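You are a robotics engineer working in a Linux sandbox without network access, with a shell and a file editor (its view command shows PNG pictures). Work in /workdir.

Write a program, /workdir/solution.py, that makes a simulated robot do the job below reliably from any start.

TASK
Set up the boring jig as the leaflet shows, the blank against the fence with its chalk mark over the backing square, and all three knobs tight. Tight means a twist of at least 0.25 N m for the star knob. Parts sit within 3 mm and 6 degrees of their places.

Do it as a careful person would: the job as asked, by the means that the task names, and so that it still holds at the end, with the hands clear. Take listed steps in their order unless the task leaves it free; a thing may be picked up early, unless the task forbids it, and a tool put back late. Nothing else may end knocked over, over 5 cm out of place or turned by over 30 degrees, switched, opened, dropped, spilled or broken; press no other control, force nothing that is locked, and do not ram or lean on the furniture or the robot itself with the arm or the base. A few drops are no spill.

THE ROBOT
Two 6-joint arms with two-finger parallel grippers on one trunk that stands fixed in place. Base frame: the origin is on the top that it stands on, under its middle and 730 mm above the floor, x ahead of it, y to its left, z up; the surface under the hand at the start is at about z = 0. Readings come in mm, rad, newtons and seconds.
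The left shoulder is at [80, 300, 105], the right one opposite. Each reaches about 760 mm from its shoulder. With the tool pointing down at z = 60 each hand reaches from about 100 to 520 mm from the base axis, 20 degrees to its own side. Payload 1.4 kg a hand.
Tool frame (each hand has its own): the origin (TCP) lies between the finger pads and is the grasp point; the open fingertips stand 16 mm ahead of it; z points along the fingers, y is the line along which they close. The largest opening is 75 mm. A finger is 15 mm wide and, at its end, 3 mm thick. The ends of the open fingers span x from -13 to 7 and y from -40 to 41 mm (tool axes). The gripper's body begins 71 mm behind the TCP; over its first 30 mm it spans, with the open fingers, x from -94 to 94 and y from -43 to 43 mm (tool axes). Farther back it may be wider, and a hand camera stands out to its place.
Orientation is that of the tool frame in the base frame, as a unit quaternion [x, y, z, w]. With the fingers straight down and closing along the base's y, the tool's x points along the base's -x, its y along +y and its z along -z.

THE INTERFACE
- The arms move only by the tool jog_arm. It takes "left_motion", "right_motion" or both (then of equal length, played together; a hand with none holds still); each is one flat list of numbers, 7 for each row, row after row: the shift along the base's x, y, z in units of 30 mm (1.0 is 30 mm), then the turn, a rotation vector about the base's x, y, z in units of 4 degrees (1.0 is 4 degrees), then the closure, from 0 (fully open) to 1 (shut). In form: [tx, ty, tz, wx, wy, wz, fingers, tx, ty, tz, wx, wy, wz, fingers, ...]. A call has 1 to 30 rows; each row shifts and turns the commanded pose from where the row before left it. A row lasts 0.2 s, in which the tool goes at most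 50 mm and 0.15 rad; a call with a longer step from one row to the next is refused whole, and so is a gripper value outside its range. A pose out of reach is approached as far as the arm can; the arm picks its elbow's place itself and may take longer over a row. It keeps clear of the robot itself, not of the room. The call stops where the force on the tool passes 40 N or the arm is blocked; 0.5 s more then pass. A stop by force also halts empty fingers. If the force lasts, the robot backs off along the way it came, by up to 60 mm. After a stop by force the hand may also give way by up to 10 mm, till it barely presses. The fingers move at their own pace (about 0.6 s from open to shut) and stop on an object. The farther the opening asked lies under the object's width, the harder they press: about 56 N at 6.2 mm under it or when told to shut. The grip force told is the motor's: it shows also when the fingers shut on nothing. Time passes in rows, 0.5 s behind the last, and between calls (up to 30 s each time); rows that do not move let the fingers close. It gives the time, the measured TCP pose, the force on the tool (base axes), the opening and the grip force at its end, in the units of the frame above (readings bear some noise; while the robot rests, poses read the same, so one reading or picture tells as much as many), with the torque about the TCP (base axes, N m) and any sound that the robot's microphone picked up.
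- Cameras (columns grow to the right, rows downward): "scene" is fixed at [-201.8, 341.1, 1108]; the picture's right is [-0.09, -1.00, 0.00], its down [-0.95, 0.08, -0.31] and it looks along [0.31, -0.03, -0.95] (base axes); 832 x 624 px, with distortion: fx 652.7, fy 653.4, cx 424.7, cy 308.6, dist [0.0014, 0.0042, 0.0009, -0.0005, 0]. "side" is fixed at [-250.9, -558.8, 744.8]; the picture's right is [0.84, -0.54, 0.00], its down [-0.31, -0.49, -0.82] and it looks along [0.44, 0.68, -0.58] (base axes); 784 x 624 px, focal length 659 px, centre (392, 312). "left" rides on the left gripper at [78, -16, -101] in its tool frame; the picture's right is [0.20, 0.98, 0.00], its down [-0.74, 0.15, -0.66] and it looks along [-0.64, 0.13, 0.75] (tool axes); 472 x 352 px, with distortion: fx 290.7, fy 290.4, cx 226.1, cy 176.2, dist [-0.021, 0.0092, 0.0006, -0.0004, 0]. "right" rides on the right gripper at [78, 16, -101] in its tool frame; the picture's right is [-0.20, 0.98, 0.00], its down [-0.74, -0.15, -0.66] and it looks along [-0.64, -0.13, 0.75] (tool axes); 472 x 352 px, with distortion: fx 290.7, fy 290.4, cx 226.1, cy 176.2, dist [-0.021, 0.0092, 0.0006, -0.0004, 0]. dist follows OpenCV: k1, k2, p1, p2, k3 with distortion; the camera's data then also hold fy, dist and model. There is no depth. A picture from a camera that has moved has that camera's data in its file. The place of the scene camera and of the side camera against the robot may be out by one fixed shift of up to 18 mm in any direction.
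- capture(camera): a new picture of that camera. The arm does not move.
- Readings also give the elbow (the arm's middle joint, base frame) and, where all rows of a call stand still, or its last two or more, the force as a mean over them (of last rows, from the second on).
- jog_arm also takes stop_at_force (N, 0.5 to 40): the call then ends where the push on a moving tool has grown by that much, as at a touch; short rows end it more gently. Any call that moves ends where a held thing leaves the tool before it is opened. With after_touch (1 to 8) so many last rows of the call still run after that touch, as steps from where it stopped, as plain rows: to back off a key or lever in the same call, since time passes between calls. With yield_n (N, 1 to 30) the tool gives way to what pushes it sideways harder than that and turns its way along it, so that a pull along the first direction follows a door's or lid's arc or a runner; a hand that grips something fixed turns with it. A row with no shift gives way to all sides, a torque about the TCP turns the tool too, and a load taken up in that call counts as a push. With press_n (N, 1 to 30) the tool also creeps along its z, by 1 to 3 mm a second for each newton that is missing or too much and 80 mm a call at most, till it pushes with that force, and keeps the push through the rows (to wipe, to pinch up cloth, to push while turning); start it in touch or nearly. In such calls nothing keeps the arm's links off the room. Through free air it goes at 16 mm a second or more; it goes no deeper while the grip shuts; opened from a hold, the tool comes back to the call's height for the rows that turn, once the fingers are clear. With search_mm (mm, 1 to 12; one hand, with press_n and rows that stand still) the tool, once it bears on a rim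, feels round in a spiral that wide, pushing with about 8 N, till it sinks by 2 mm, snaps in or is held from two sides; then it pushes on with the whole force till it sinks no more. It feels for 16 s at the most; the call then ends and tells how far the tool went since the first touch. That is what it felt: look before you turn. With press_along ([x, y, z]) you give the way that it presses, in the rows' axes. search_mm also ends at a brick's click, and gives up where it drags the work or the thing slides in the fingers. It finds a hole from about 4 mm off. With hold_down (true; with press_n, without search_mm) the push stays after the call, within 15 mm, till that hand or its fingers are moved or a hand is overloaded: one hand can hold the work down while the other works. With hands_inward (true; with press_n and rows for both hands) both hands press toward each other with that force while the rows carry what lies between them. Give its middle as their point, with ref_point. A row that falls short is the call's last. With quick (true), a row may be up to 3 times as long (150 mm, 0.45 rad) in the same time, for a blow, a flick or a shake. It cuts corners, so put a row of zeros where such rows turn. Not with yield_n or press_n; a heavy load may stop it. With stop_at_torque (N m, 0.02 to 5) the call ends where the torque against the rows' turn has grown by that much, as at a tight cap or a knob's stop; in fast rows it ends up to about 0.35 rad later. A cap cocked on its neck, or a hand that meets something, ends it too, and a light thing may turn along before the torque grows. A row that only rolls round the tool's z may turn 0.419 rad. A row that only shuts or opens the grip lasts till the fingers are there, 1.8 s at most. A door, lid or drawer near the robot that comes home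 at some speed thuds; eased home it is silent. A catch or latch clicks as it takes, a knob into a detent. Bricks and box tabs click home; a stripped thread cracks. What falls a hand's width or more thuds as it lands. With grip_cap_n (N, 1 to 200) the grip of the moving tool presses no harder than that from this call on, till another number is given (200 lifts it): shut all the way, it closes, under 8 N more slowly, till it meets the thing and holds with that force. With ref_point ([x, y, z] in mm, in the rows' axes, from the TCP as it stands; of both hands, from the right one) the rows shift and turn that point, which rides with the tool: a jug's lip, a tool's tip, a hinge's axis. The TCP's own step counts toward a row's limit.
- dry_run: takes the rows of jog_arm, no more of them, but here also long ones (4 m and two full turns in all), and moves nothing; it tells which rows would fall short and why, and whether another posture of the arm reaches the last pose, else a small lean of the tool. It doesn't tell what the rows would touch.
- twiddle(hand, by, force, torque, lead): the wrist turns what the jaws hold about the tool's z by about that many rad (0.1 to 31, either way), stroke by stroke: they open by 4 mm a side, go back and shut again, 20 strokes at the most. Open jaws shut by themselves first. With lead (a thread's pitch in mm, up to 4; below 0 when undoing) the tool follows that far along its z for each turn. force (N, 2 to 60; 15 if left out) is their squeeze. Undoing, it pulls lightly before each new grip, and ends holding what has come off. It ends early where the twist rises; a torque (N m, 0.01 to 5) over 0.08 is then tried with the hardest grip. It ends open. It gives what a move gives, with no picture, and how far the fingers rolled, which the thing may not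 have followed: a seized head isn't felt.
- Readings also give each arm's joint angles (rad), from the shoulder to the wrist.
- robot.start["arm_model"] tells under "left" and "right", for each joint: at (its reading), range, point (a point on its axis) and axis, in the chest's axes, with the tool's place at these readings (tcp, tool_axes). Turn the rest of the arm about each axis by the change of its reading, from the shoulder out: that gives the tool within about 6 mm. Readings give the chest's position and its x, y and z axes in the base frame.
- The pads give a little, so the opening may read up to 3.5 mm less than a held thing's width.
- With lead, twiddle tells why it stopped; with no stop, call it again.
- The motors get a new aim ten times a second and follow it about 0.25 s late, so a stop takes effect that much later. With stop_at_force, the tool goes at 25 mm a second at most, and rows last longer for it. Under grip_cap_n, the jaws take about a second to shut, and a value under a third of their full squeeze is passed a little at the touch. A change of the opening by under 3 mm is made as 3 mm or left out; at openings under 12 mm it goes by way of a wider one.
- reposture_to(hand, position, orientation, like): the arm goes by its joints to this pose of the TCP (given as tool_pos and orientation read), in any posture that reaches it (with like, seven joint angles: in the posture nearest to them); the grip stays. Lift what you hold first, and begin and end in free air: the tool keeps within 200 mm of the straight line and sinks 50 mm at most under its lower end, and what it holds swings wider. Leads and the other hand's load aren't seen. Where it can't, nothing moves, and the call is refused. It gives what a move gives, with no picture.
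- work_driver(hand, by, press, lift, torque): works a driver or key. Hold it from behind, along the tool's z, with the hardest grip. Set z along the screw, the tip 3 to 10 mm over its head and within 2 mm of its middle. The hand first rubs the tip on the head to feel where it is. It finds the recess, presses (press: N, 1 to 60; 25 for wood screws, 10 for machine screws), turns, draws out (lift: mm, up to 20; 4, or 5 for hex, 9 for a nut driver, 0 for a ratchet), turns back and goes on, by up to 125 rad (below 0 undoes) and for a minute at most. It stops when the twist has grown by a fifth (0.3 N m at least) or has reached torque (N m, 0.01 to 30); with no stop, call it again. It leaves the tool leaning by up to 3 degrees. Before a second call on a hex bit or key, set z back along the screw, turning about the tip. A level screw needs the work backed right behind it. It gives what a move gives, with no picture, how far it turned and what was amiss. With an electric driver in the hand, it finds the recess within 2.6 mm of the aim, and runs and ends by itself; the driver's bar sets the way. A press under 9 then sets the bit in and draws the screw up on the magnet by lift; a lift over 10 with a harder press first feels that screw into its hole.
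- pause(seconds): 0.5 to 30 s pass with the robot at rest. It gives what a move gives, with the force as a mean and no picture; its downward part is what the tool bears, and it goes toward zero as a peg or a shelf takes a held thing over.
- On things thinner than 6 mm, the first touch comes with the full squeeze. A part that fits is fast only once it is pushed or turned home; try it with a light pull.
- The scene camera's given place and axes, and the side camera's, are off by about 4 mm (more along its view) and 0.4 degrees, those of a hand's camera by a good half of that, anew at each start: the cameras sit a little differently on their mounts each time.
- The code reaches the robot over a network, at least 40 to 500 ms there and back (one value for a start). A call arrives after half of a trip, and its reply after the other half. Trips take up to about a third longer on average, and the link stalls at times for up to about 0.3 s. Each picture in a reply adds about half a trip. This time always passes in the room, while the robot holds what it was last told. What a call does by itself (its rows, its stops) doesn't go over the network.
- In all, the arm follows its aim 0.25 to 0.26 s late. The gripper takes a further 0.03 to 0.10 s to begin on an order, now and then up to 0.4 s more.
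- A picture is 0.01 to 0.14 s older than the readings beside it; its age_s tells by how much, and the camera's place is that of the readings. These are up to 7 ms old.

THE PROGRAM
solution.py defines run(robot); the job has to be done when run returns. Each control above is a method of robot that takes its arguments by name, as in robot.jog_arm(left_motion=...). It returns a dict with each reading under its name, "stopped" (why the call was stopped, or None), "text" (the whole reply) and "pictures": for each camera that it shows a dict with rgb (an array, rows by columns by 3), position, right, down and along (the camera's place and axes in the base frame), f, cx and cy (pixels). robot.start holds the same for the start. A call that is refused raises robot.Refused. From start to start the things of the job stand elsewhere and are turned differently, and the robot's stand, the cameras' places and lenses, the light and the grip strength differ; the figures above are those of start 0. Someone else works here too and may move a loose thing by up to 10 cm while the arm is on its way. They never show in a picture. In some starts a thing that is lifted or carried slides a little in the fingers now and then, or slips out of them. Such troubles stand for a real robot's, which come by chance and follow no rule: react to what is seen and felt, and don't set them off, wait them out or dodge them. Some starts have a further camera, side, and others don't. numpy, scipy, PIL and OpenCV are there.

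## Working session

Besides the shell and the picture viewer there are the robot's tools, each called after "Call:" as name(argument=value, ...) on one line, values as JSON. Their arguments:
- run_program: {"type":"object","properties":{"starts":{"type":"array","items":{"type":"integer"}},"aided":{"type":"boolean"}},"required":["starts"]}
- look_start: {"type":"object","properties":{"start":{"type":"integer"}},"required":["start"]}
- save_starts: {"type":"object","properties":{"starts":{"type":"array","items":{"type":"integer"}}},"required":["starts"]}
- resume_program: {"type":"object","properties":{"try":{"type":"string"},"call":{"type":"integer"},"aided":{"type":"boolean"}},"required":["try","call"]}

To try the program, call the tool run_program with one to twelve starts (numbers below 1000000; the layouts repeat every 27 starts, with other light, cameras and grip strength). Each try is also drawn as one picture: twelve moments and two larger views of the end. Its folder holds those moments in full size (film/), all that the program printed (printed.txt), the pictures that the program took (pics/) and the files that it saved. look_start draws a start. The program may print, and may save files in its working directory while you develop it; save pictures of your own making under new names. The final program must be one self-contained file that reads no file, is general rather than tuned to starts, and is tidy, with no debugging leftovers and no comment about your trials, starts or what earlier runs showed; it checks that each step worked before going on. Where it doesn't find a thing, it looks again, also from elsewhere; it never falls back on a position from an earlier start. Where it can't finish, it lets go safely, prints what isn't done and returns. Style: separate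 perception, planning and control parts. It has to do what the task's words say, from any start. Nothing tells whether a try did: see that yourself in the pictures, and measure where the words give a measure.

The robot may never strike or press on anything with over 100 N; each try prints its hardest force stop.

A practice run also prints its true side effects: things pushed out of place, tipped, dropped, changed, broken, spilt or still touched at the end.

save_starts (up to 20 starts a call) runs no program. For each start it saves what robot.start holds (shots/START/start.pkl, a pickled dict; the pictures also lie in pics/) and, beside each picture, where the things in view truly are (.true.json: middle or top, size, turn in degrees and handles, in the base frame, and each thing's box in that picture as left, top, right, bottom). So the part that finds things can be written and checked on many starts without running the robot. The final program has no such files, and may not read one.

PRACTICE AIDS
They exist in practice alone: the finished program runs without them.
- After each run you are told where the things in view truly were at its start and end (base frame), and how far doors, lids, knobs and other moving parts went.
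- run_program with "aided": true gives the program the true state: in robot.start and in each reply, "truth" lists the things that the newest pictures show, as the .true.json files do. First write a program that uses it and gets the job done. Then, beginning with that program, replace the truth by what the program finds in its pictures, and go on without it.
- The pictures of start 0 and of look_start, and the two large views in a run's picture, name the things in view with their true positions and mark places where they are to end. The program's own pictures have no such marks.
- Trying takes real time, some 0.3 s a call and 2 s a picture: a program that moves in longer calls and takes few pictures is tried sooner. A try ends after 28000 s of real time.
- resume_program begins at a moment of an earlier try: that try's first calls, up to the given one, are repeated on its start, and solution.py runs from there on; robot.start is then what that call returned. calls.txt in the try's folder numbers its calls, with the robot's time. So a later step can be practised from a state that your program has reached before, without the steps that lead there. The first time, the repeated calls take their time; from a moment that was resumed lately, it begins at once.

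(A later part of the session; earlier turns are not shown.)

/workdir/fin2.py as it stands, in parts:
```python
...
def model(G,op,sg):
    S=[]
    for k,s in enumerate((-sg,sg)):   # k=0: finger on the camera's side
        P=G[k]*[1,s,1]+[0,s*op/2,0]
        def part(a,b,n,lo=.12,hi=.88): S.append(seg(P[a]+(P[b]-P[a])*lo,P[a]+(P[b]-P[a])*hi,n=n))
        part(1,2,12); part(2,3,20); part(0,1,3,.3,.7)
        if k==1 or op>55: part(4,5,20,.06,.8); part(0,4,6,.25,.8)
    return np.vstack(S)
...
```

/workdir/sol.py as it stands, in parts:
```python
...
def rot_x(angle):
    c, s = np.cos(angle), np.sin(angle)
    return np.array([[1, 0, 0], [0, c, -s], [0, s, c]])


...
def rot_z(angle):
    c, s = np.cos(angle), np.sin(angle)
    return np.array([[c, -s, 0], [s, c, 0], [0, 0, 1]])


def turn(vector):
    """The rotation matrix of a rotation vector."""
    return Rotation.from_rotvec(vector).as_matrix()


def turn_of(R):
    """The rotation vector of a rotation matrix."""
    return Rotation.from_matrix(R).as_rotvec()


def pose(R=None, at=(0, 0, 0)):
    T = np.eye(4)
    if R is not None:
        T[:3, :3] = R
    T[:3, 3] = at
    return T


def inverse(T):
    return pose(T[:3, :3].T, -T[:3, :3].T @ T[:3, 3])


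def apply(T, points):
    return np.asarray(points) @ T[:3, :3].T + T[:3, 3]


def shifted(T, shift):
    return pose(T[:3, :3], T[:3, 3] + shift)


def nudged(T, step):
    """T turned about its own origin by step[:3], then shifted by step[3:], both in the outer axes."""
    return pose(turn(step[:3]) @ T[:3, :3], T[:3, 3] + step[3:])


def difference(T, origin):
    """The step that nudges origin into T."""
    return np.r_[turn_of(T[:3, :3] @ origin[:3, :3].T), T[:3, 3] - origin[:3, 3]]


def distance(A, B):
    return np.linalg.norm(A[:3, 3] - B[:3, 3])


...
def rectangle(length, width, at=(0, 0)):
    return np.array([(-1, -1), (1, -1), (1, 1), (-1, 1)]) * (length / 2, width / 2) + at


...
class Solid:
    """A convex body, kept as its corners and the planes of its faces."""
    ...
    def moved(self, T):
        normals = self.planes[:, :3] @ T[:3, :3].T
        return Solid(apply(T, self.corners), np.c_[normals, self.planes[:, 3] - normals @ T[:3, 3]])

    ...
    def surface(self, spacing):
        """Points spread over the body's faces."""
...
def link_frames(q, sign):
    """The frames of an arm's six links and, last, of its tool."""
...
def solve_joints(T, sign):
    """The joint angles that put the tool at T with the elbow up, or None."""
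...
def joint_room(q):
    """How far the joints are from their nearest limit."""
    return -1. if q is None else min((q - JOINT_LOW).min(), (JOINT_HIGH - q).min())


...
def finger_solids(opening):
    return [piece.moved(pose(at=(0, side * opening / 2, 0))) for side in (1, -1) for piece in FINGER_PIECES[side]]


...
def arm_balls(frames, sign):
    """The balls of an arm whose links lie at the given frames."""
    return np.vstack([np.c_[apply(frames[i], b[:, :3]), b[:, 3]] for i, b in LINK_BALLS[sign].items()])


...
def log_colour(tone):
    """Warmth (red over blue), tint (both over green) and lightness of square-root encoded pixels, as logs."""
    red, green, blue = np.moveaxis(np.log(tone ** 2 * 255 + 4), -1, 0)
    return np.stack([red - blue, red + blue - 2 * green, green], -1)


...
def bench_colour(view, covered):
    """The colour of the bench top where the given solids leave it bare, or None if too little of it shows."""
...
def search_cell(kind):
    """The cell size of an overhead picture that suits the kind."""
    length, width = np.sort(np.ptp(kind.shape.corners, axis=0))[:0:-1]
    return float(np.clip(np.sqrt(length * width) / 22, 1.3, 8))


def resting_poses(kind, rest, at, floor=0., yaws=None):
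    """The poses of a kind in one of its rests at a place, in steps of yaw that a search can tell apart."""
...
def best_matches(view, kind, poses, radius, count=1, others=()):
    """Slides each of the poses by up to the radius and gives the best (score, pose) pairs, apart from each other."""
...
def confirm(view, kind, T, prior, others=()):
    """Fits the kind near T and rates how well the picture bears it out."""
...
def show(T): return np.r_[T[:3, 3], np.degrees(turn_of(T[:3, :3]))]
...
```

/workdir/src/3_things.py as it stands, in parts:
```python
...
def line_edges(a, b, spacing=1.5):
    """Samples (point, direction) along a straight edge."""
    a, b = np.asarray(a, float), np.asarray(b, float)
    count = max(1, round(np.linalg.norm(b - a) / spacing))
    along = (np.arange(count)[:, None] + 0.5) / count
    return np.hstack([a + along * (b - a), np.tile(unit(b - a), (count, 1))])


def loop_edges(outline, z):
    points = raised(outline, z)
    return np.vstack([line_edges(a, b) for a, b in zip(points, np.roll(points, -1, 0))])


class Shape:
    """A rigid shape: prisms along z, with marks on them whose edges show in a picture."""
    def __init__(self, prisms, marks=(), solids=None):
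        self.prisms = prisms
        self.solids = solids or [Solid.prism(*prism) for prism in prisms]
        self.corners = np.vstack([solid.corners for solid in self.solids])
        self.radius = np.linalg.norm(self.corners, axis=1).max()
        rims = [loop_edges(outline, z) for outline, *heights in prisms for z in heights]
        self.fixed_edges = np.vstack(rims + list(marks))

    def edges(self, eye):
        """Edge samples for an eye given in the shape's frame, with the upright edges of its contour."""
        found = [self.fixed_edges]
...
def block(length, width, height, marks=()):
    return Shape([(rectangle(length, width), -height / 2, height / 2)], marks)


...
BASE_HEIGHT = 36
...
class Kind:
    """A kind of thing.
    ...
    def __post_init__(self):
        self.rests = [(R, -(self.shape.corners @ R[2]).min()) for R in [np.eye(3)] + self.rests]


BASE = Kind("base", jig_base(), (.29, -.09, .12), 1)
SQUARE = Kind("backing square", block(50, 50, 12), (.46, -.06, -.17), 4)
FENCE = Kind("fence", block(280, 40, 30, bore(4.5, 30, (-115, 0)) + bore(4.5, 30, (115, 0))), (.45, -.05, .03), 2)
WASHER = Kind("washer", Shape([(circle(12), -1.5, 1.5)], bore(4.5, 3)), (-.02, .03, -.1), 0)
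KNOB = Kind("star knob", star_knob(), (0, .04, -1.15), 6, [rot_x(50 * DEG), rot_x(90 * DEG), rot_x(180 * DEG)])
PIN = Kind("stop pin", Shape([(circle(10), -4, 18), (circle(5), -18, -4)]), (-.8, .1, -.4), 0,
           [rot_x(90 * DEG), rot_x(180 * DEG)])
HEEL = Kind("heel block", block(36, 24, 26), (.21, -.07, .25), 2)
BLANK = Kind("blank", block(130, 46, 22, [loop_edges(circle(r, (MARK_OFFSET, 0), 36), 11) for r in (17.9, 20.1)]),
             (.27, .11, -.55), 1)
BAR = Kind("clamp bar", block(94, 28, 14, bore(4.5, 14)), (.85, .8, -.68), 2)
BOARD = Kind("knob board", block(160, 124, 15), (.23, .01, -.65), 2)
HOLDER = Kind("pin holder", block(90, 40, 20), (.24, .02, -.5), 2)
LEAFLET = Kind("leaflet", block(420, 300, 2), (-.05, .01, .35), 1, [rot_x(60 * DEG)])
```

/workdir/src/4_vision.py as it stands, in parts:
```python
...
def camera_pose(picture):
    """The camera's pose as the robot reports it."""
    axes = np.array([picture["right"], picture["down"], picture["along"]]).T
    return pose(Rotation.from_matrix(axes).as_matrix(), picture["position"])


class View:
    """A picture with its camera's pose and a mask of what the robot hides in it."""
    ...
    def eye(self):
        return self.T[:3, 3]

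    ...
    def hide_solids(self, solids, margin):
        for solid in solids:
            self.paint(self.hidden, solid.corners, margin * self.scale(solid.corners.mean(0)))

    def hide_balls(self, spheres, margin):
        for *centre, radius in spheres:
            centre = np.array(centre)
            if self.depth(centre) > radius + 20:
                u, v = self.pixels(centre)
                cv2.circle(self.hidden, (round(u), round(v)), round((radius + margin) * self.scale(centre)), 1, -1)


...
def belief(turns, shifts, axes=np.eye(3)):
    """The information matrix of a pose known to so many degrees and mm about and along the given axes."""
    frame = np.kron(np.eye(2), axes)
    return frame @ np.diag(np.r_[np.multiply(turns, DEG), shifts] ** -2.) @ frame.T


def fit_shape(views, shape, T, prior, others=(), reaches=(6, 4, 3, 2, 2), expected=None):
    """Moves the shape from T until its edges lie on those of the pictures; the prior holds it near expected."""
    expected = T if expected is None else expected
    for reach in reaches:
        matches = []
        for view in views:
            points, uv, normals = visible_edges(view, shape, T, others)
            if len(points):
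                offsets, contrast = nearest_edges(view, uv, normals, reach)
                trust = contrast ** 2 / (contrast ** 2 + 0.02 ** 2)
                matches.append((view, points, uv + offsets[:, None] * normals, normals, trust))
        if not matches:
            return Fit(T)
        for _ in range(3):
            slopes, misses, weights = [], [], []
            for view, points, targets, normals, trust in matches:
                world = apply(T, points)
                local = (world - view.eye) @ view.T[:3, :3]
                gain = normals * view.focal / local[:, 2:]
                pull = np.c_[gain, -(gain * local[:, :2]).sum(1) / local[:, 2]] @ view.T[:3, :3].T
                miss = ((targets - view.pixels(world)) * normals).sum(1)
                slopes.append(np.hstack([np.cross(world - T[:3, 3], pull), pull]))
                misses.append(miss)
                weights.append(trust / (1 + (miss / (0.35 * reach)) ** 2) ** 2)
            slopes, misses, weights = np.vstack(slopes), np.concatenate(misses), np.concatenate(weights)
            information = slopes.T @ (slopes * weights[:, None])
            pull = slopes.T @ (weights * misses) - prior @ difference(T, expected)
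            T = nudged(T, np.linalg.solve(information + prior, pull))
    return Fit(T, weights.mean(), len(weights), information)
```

```bash
cd /workdir
python3 - <<'E'
s=open('src/3_things.py').read()
s=s.replace('''LEAFLET = Kind("leaflet", block(420, 300, 2), (-.05, .01, .35), 1, [rot_x(60 * DEG)])
''','''LEAFLET = Kind("leaflet", block(420, 300, 2, [loop_edges(rectangle(114, 68, (126, -105)), 1)]), (-.05, .01, .35), 1,
               [rot_x(60 * DEG)])
LEAFLET_FOOT, BOARD_TOP, COLLAR_TOP = 7, 15, 23
BENCH_BEHIND, BENCH_LEFT, BENCH_FRONT = 470, 535, 355


@dataclass(eq=False)
class Thing:
    """A thing in the room. Once it is fitted to the jig, seat is its pose in the base's frame."""
    kind: Kind
    T: np.ndarray
    merit: float = 1.
    seat: np.ndarray = None

    def solids(self):
        return [solid.moved(self.T) for solid in self.kind.shape.solids]


class World:
    """What is known of the bench."""

    def __init__(self):
        self.base = None
        self.things = []
        self.walls = []

    def set_base(self, T):
        if self.base is None:
            self.base = Thing(BASE, T)
            self.things.append(self.base)
            x, y = T[:2, 3] + (BENCH_BEHIND, BENCH_LEFT)
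            self.walls = [Solid.box((x, x + 300), (-1500, 1500), (0, 1500)),
                          Solid.box((-1000, 1500), (y, y + 300), (0, 1500))]
        self.base.T = T
        for thing in self.things:
            if thing.seat is not None:
                thing.T = T @ thing.seat

    def loose(self, kind):
        return [thing for thing in self.things if thing.kind is kind and thing.seat is None]

    def forget(self, thing):
        if thing in self.things:
            self.things.remove(thing)

    def solids(self, *left_out):
        return [solid for thing in self.things if thing not in left_out for solid in thing.solids()]

    def floors(self, point, reach=0):
        """The heights of the flat tops at or near a point, the bench last."""
        tops = [thing.T[2, 3] + (0 if thing is self.base else BOARD_TOP / 2) for thing in self.things
                if thing.kind in (BASE, BOARD)
                and thing.solids()[0].gap(np.r_[point[:2], 8]) < reach]
        return tops + [0.]
''')
open('src/3_things.py','w').write(s)
s=open('src/4_vision.py').read()
s=s.replace('''            information = slopes.T @ (slopes * weights[:, None])
            pull = slopes.T @ (weights * misses) - prior @ difference(T, expected)
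''','''            worth = 4 * weights * min(1, 60 / len(weights))  # neighbouring samples share their errors
            information = slopes.T @ (slopes * worth[:, None])
            pull = slopes.T @ (worth * misses) - prior @ difference(T, expected)
''')
open('src/4_vision.py','w').write(s)
E
cat > src/6_calibration.py <<'E'
# ======================================================================================
# Perception: where the hand truly is
# ======================================================================================

FINGER_CORNERS = np.array([(5.8, 0.15, 16.45), (6.65, 2.65, 16.4), (6.85, 7.45, -11.25), (7, 23.75, -50.7),
                           (-5.6, -0.1, 15.35), (-45.3, 1.6, -31)])


def finger_outline(opening, origin):
    """The edges of the open fingers that their camera sees, as a shape about the given point of the tool."""
    marks = []
    for side in (1, -1):
        corners = FINGER_CORNERS * (1, side, 1) + (0, side * opening / 2, 0) - origin
        for a, b, start, end in ((1, 2, .12, .88), (2, 3, .12, .88), (0, 1, .2, .8), (4, 5, .06, .8), (0, 4, .25, .8)):
            edge = corners[b] - corners[a]
            marks.append(line_edges(corners[a] + start * edge, corners[a] + end * edge, 1))
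    return Shape([], marks)


def camera_mount(shots):
    """The camera's true pose in the tool frame, from where the open fingers show in its pictures."""
    mount = shots[0].mount
    fingers = finger_outline(np.mean([shot.opening for shot in shots]), mount[:3, 3])
    views = [View(shot.picture, mount) for shot in shots]
    origin = pose(at=mount[:3, 3])
    fits = [fit_shape(views, fingers, shifted(origin, mount[:3, :2] @ start), belief((.25,) * 3, (2.5,) * 3),
                      reaches=(8, 6, 4, 3, 2.5, 2.5), expected=origin)
            for start in ((0, 0), (3, 0), (-3, 0), (0, 3), (0, -3))]
    best = max(fits, key=lambda fit: fit.support)
    log('mount', best.support, show(inverse(origin) @ best.T))  #DEV
    return origin @ inverse(best.T) @ mount


@dataclass
class Shot:
    """A hand camera's picture with the arm's state at that time."""
    picture: dict
    joints: np.ndarray
    opening: float
    mount: np.ndarray


class ArmModel:
    """Maps joint readings to the true poses of the links, the tool and its camera.

    Its errors are: joint offsets, sag of four joints under the hand's weight, the tool's turn and shift
    on the wrist, and the shift of the whole arm.
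    """
    SPREAD = np.r_[np.full(6, 2.5 * DEG), np.full(4, 0.004), np.full(3, 0.4 * DEG), np.full(3, 3.), np.full(3, 5.)]
    USUAL = np.r_[np.zeros(8), 0.006, 0.006, np.zeros(9)]
    SWING_PLAY = 0.13 * DEG

    def __init__(self, sign):
        self.sign = sign
        self.errors = self.USUAL.copy()
        self.mount = None
        self.calibrated = False

    def bend(self, q, errors):
        """What the true joint angles exceed the readings by."""
        frames = link_frames(q, self.sign)
        weight = apply(frames[5], (10, 0, 80))
        axes = [frames[1][:3, 1], frames[2][:3, 1], frames[3][:3, 1], -self.sign * frames[4][:3, 0]]
        levers = [axis @ np.cross(weight - frame[:3, 3], -UP) for axis, frame in zip(axes, frames[1:5])]
        return errors[:6] + np.r_[0, errors[6:10] * (np.array(levers) - (300, 230, 0, 0)) / 100, 0]

    def frames(self, q, errors=None):
        errors = self.errors if errors is None else errors
        frames = [shifted(frame, errors[16:]) for frame in link_frames(q + self.bend(q, errors), self.sign)]
        return frames[:6] + [frames[6] @ pose(turn(errors[10:13]), errors[13:16])]

    def tool(self, q):
        return self.frames(q)[6]

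    def joints_for(self, T):
        """The readings at which the tool truly is at T, or None if the arm cannot get there."""
        flange = shifted(T @ inverse(pose(turn(self.errors[10:13]), self.errors[13:16])), -self.errors[16:])
        q = solve_joints(flange, self.sign)
        if joint_room(q) < -0.05:
            return None
        q = q - self.bend(q - self.errors[:6], self.errors)
        return q if joint_room(q) > 0.012 else None

    def calibrate(self, sightings, base, freedom):
        """Fits the errors to (joints, camera pose used, fit of the base) and gives the base's pose.

        The base lies level at its known height; freedom tells how well its x, y and yaw are known.
        """
        noise = np.diag(np.r_[np.full(3, 0.07 * DEG), np.full(3, 0.25)] ** 2)
        weights = [np.linalg.cholesky(np.linalg.inv(np.linalg.inv(fit.information + 1e-6 * np.eye(6)) + noise)).T
                   for _, _, fit in sightings]

        def base_at(x):
            return nudged(base, np.r_[0, 0, x[2], x[0], x[1], 0])

        def misfit(x):
            terms = [(x[3:] - self.USUAL) / self.SPREAD, x[:3] / freedom]
            for (q, used, fit), weight in zip(sightings, weights):
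                camera = self.frames(q, x[3:])[6] @ self.mount
                terms.append(weight @ difference(used @ inverse(camera) @ base_at(x[:3]), fit.T))
            return np.concatenate(terms)

        scale = np.r_[freedom, self.SPREAD]
        start = least_squares(misfit, np.r_[np.zeros(3), self.errors], x_scale=scale, max_nfev=6).x
        result = least_squares(misfit, start, x_scale=scale, loss="soft_l1", f_scale=2, max_nfev=10)
        self.errors = result.x[3:]
        log('calibrate', len(sightings), result.cost, np.degrees(self.errors[:6]), self.errors[6:10] * 1000, np.degrees(self.errors[10:13]), self.errors[13:])  #DEV
        return base_at(result.x[:3])
E
python3 - <<'E'
s=open('/workdir/src/3_things.py').read()
s=s.replace('''        self.corners = np.vstack([solid.corners for solid in self.solids])
        self.radius = np.linalg.norm(self.corners, axis=1).max()
        rims = [loop_edges(outline, z) for outline, *heights in prisms for z in heights]
        self.fixed_edges = np.vstack(rims + list(marks))
''','''        rims = [loop_edges(outline, z) for outline, *heights in prisms for z in heights]
        self.fixed_edges = np.vstack(rims + list(marks))
        self.corners = np.vstack([solid.corners for solid in self.solids] or [self.fixed_edges[:, :3]])
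        self.radius = np.linalg.norm(self.corners, axis=1).max()
''')
s=s.replace('''        self.rests = [(R, -(self.shape.corners @ R[2]).min()) for R in [np.eye(3)] + self.rests]
''','''        self.rests = [(R, -(self.shape.corners @ R[2]).min()) for R in [np.eye(3)] + self.rests]
        self.points = np.vstack([solid.surface(8) for solid in self.shape.solids if self.shape.radius < 145]
                                or [self.shape.corners])
''')
open('/workdir/src/3_things.py','w').write(s)
E
cat > src/7_eyes.py <<'E'
# ======================================================================================
# Perception: keeping the world up to date
# ======================================================================================

STOCK = {BOARD: 1, FENCE: 1, BLANK: 1, HOLDER: 1, BAR: 1, SQUARE: 1, HEEL: 1, KNOB: 3, PIN: 2, WASHER: 2}
LYING_FLAT = belief((.15, .15, 30), (30, 30, 1.5))
FACING_ROBOT = (-110 * DEG, -70 * DEG)


def yaw_of(T):
    return np.arctan2(T[1, 0], T[0, 0])


def levelled(T, z):
    return pose(rot_z(yaw_of(T)), (*T[:2, 3], z))


def detect(view, kind, centre, radius, count, others=(), floor=0., rest=0, yaws=None, prior=LYING_FLAT):
    """Sightings of a kind in one of its rests within a radius of a place, the best first."""
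    found = []
    rest = kind.rests[rest]
    for score, T in best_matches(view, kind, resting_poses(kind, rest, centre, floor, yaws), radius, count, others):
        if score > 0.25:
            near = (yaw_of(T) - 0.12, yaw_of(T) + 0.12) if kind.shape.radius > 40 and kind is not BLANK else yaws
            poses = resting_poses(kind, rest, T[:3, 3], floor, near)
            T = best_matches(view, kind, poses, 4 * search_cell(kind) + 6, 1, others)[0][1]
            found.append(confirm(view, kind, T, prior, others))
    return sorted(found, key=lambda sighting: -sighting.merit)


class Eyes:
    """Takes pictures and keeps the world in step with them."""

    def __init__(self, robot, arms, world):
        self.robot, self.arms, self.world = robot, arms, world
        self.fixed_cameras = [name for name in ("scene", "side") if name in robot.start["pictures"]]
        self.corrections = {}
        self.bench_colours = {}

    def picture(self, camera):
        return self.robot.capture(camera=camera)["pictures"][camera]

    def balance(self, camera, view):
        big = [solid for thing in self.world.things if thing.kind.shape.radius > 45 for solid in thing.solids()[:1]]
        colour = bench_colour(view, big + self.world.walls)
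        if colour is not None:
            self.bench_colours[camera] = colour
        view.bench_colour = self.bench_colours.get(camera, log_colour(view.tone).mean((0, 1)))

    def hide_arm(self, view, arm):
        frames, margin = arm.model.frames(arm.joints), 4 if arm.model.calibrated else 12
        view.hide_balls(arm_balls(frames, arm.sign), margin)
        view.hide_solids([solid.moved(frames[6]) for solid in finger_solids(arm.opening) + [PALM]], margin + 4)

    def fixed_view(self, camera, picture=None):
        picture = picture or self.picture(camera)
        view = View(picture, self.corrections.get(camera, np.eye(4)) @ camera_pose(picture))
        for arm in self.arms:
            self.hide_arm(view, arm)
        view.hide_solids(STAND, 8)
        self.balance(camera, view)
        return view

    def shot(self, arm):
        picture = self.picture(arm.side)
        return Shot(picture, arm.joints, arm.opening, inverse(arm.read_pose) @ camera_pose(picture))

    def hand_view(self, arm, shot=None):
        shot = shot or self.shot(arm)
        tool = arm.model.tool(shot.joints)
        view = View(shot.picture, tool @ arm.model.mount)
        view.hide_solids([solid.moved(tool) for solid in finger_solids(shot.opening) + [PALM]], 0.7)
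        view.hide_solids(STAND, 0)
        self.balance(arm.side, view)
        return view

    def register(self, camera, view, seen):
        """Corrects a fixed camera's pose so that the base seen in it falls on the known base."""
        correction = self.world.base.T @ inverse(seen)
        self.corrections[camera] = correction @ self.corrections.get(camera, np.eye(4))
        view.T = correction @ view.T

    def base_in(self, view, near=None):
        """The base as a fixed camera sees it, or None."""
        centre, radius = ((280, 150), (180, 600)) if near is None else (near[:3, 3], 45)
        others = [solid for thing in self.world.things if thing.seat is not None for solid in thing.solids()]
        found = detect(view, BASE, centre, radius, 5 if near is None else 1, others, yaws=FACING_ROBOT,
                       prior=belief((.05, .05, 30), (30, 30, 10)))
        return found[0].T if found and found[0].merit > 0.6 and found[0].support > 0.45 else None

    def find_leaflet(self, views):
        base, others = self.world.base.T, self.world.base.solids()[:1]
        found = [sighting for view in views
                 for sighting in detect(view, LEAFLET, base[:3, 3] + (310, 0, 0), (80, 170), 4, others, LEAFLET_FOOT,
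                                        1, FACING_ROBOT, belief((.05, .05, 30), (30, 30, 1)))]
        best = max(found, key=lambda sighting: sighting.support * min(1, 0.5 + sighting.share), default=None)
        if best:
            log('leaflet', best.support, best.share, show(best.T))  #DEV
            self.world.things = [thing for thing in self.world.things if thing.kind is not LEAFLET]
            self.world.things.append(Thing(LEAFLET, best.T))

    def note(self, kind, sighting):
        """Enters a sighting as a new loose thing, or as news of one that was known there."""
        inner = np.ptp(kind.shape.corners[:, :2], axis=0).min()
        for thing in list(self.world.things):
            if thing.kind is kind and distance(thing.T, sighting.T) < 0.9 * inner:
                if thing.seat is None and sighting.merit > thing.merit:
                    thing.T, thing.merit = sighting.T, sighting.merit
                return
        self.world.things.append(Thing(kind, sighting.T, sighting.merit))
        for spare in sorted(self.world.loose(kind), key=lambda thing: -thing.merit)[self.wanted(kind):]:
            self.world.forget(spare)

    def wanted(self, kind):
        return STOCK[kind] - sum(thing.kind is kind and thing.seat is not None for thing in self.world.things)

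    def scan(self, view, kinds, centre=None, radius=(310, 480)):
        """Looks for loose things of the given kinds all over a picture."""
        world = self.world
        centre = world.base.T[:3, 3] + (0, 30, 0) if centre is None else centre
        for kind in kinds:
            if not self.wanted(kind):
                continue
            others = [solid for thing in world.things for solid in thing.solids()
                      if thing.kind in (BASE, LEAFLET) or thing.seat is not None]
            searches = [(centre, radius, 0.)]
            if kind in (KNOB, WASHER):
                level = COLLAR_TOP if kind is WASHER else BOARD_TOP
                searches = searches[kind is WASHER:] + [(board.T[:3, 3], 85, level) for board in world.loose(BOARD)]
            for at, reach, floor in searches:
                for sighting in detect(view, kind, at, reach, STOCK[kind] + 2, others, floor):
                    if sighting.merit > 0.45 and (floor > 0) == (kind in (KNOB, WASHER) and self.on_board(sighting.T)):
                        self.note(kind, sighting)

    def on_board(self, T):
        return any(board.solids()[0].gap(np.r_[T[:2, 3], 8]) < 0 for board in self.world.loose(BOARD))

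    def track_base(self, view, loosely=False, hidden_by=()):
        """Fits the base in a hand camera's picture, starting from where it was last."""
        world = self.world
        others = world.solids(world.base) + list(hidden_by)
        level = levelled(world.base.T, BASE_HEIGHT)
        prior = belief((.25, .25, 2), (4, 4, .8))
        fit = fit_shape([view], BASE.shape, level, prior, others, (7, 5, 3, 2, 2))
        if fit.support < 0.5 or loosely:
            for sighting in detect(view, BASE, level[:3, 3], 110 if loosely else 30, 2, others,
                                   yaws=(yaw_of(level) - 0.3, yaw_of(level) + 0.3)):
                again = fit_shape([view], BASE.shape, sighting.T, prior, others, (7, 5, 3, 2, 2),
                                  levelled(sighting.T, BASE_HEIGHT))
                fit = max(fit, again, key=lambda f: f.support * min(1, f.count / 150))
        good = fit.support > 0.4 and fit.count > 60
        log('  base', good, fit.support, fit.count, np.r_[(fit.T - world.base.T)[:3, 3], np.degrees(turn_of(fit.T[:3, :3] @ rot_z(np.pi / 2)))])  #DEV
        if good:
            world.set_base(fit.T)
        return good

    def first_base_fit(self, view, rough):
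        """Fits the base in the picture of a hand whose pose is still in doubt."""
        base = self.world.base.T
        prior = belief((4, 4, 10), (40, 40, 20))
        doubts = [(0, 0, 0)]
        if rough:
            doubts = itertools.product((0, -4 * DEG, 4 * DEG), (0, -4 * DEG, 4 * DEG), (0, -14, 14))
        fits, camera = [], view.T
        for roll, pitch, height in doubts:
            view.T = nudged(camera, np.array([roll, pitch, 0, 0, 0, height]))
            poses = resting_poses(BASE, BASE.rests[0], base[:3, 3], yaws=(yaw_of(base) - 0.1, yaw_of(base) + 0.1))
            T = best_matches(view, BASE, poses, 60 if rough else 24)[0][1]
            fit = fit_shape([view], BASE.shape, T, prior, reaches=(12, 9, 6, 4, 3, 2, 2))
            fits.append((view.T, fit))
            if fit.support > 0.62 and fit.count > 200:
                break
        return max(fits, key=lambda pair: pair[1].support * min(1, pair[1].count / 200))

    def examine(self, view, thing, radius):
        """The best sighting of a loose thing near where it is thought to be, in any of its rests, or None."""
        kind, at = thing.kind, thing.T[:3, 3]
        others = [solid for other in self.world.things for solid in other.solids()
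                  if other.kind is LEAFLET or (other.seat is not None and other.kind is not SQUARE)]
        found = []
        for rest in range(len(kind.rests)):
            floors = self.world.floors(at, radius)
            if kind is WASHER:
                floors = [COLLAR_TOP] + floors
            for floor in floors:
                below = [] if floor > BOARD_TOP + 10 else self.world.base.solids()[:1]
                prior = belief((12, 12, 30), (30, 30, 2)) if kind is KNOB else LYING_FLAT
                found += detect(view, kind, at, radius, 1 if radius < 40 else 2, others + below, floor, rest, prior=prior)
            found.sort(key=lambda sighting: -sighting.merit)
            if found and found[0].merit > 0.85 and found[0].support > 0.6:
                break
        log('  examine', kind.name, [(round(s.merit, 2), round(s.support, 2), round(s.contrast, 2)) for s in found[:3]], show(found[0].T) - show(thing.T) if found else '')  #DEV
        return found[0] if found and found[0].merit > 0.4 and found[0].support > 0.42 else None

    def in_hand(self, view, arm, kind, held):
        """The pose in the tool frame of a thing that was last held at that pose, with the fit's support."""
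        tool = arm.tool
        prior = belief((.5, 6, .5), (4, .4, 2), tool[:3, :3])
        expected = tool @ held
        fit = fit_shape([view], kind.shape, expected, prior, reaches=(7, 5, 3, 2, 2))
        if fit.support < 0.55:
            for dx, dz, tilt in itertools.product((0, -6, 6), (0, -4, 4), (0, -10 * DEG, 10 * DEG)):
                start = tool @ nudged(held, np.array([0, tilt, 0, dx, 0, dz]))
                fit = max(fit, fit_shape([view], kind.shape, start, prior, reaches=(8, 5, 3, 2, 2)),
                          key=lambda f: f.support)
        log('  in hand', fit.support, fit.count, show(pose(inverse(tool)[:3, :3] @ fit.T[:3, :3] @ held[:3, :3].T, (inverse(tool) @ fit.T - held)[:3, 3])))  #DEV
        return inverse(tool) @ fit.T, fit.support
E
```

```text
(no output)
```

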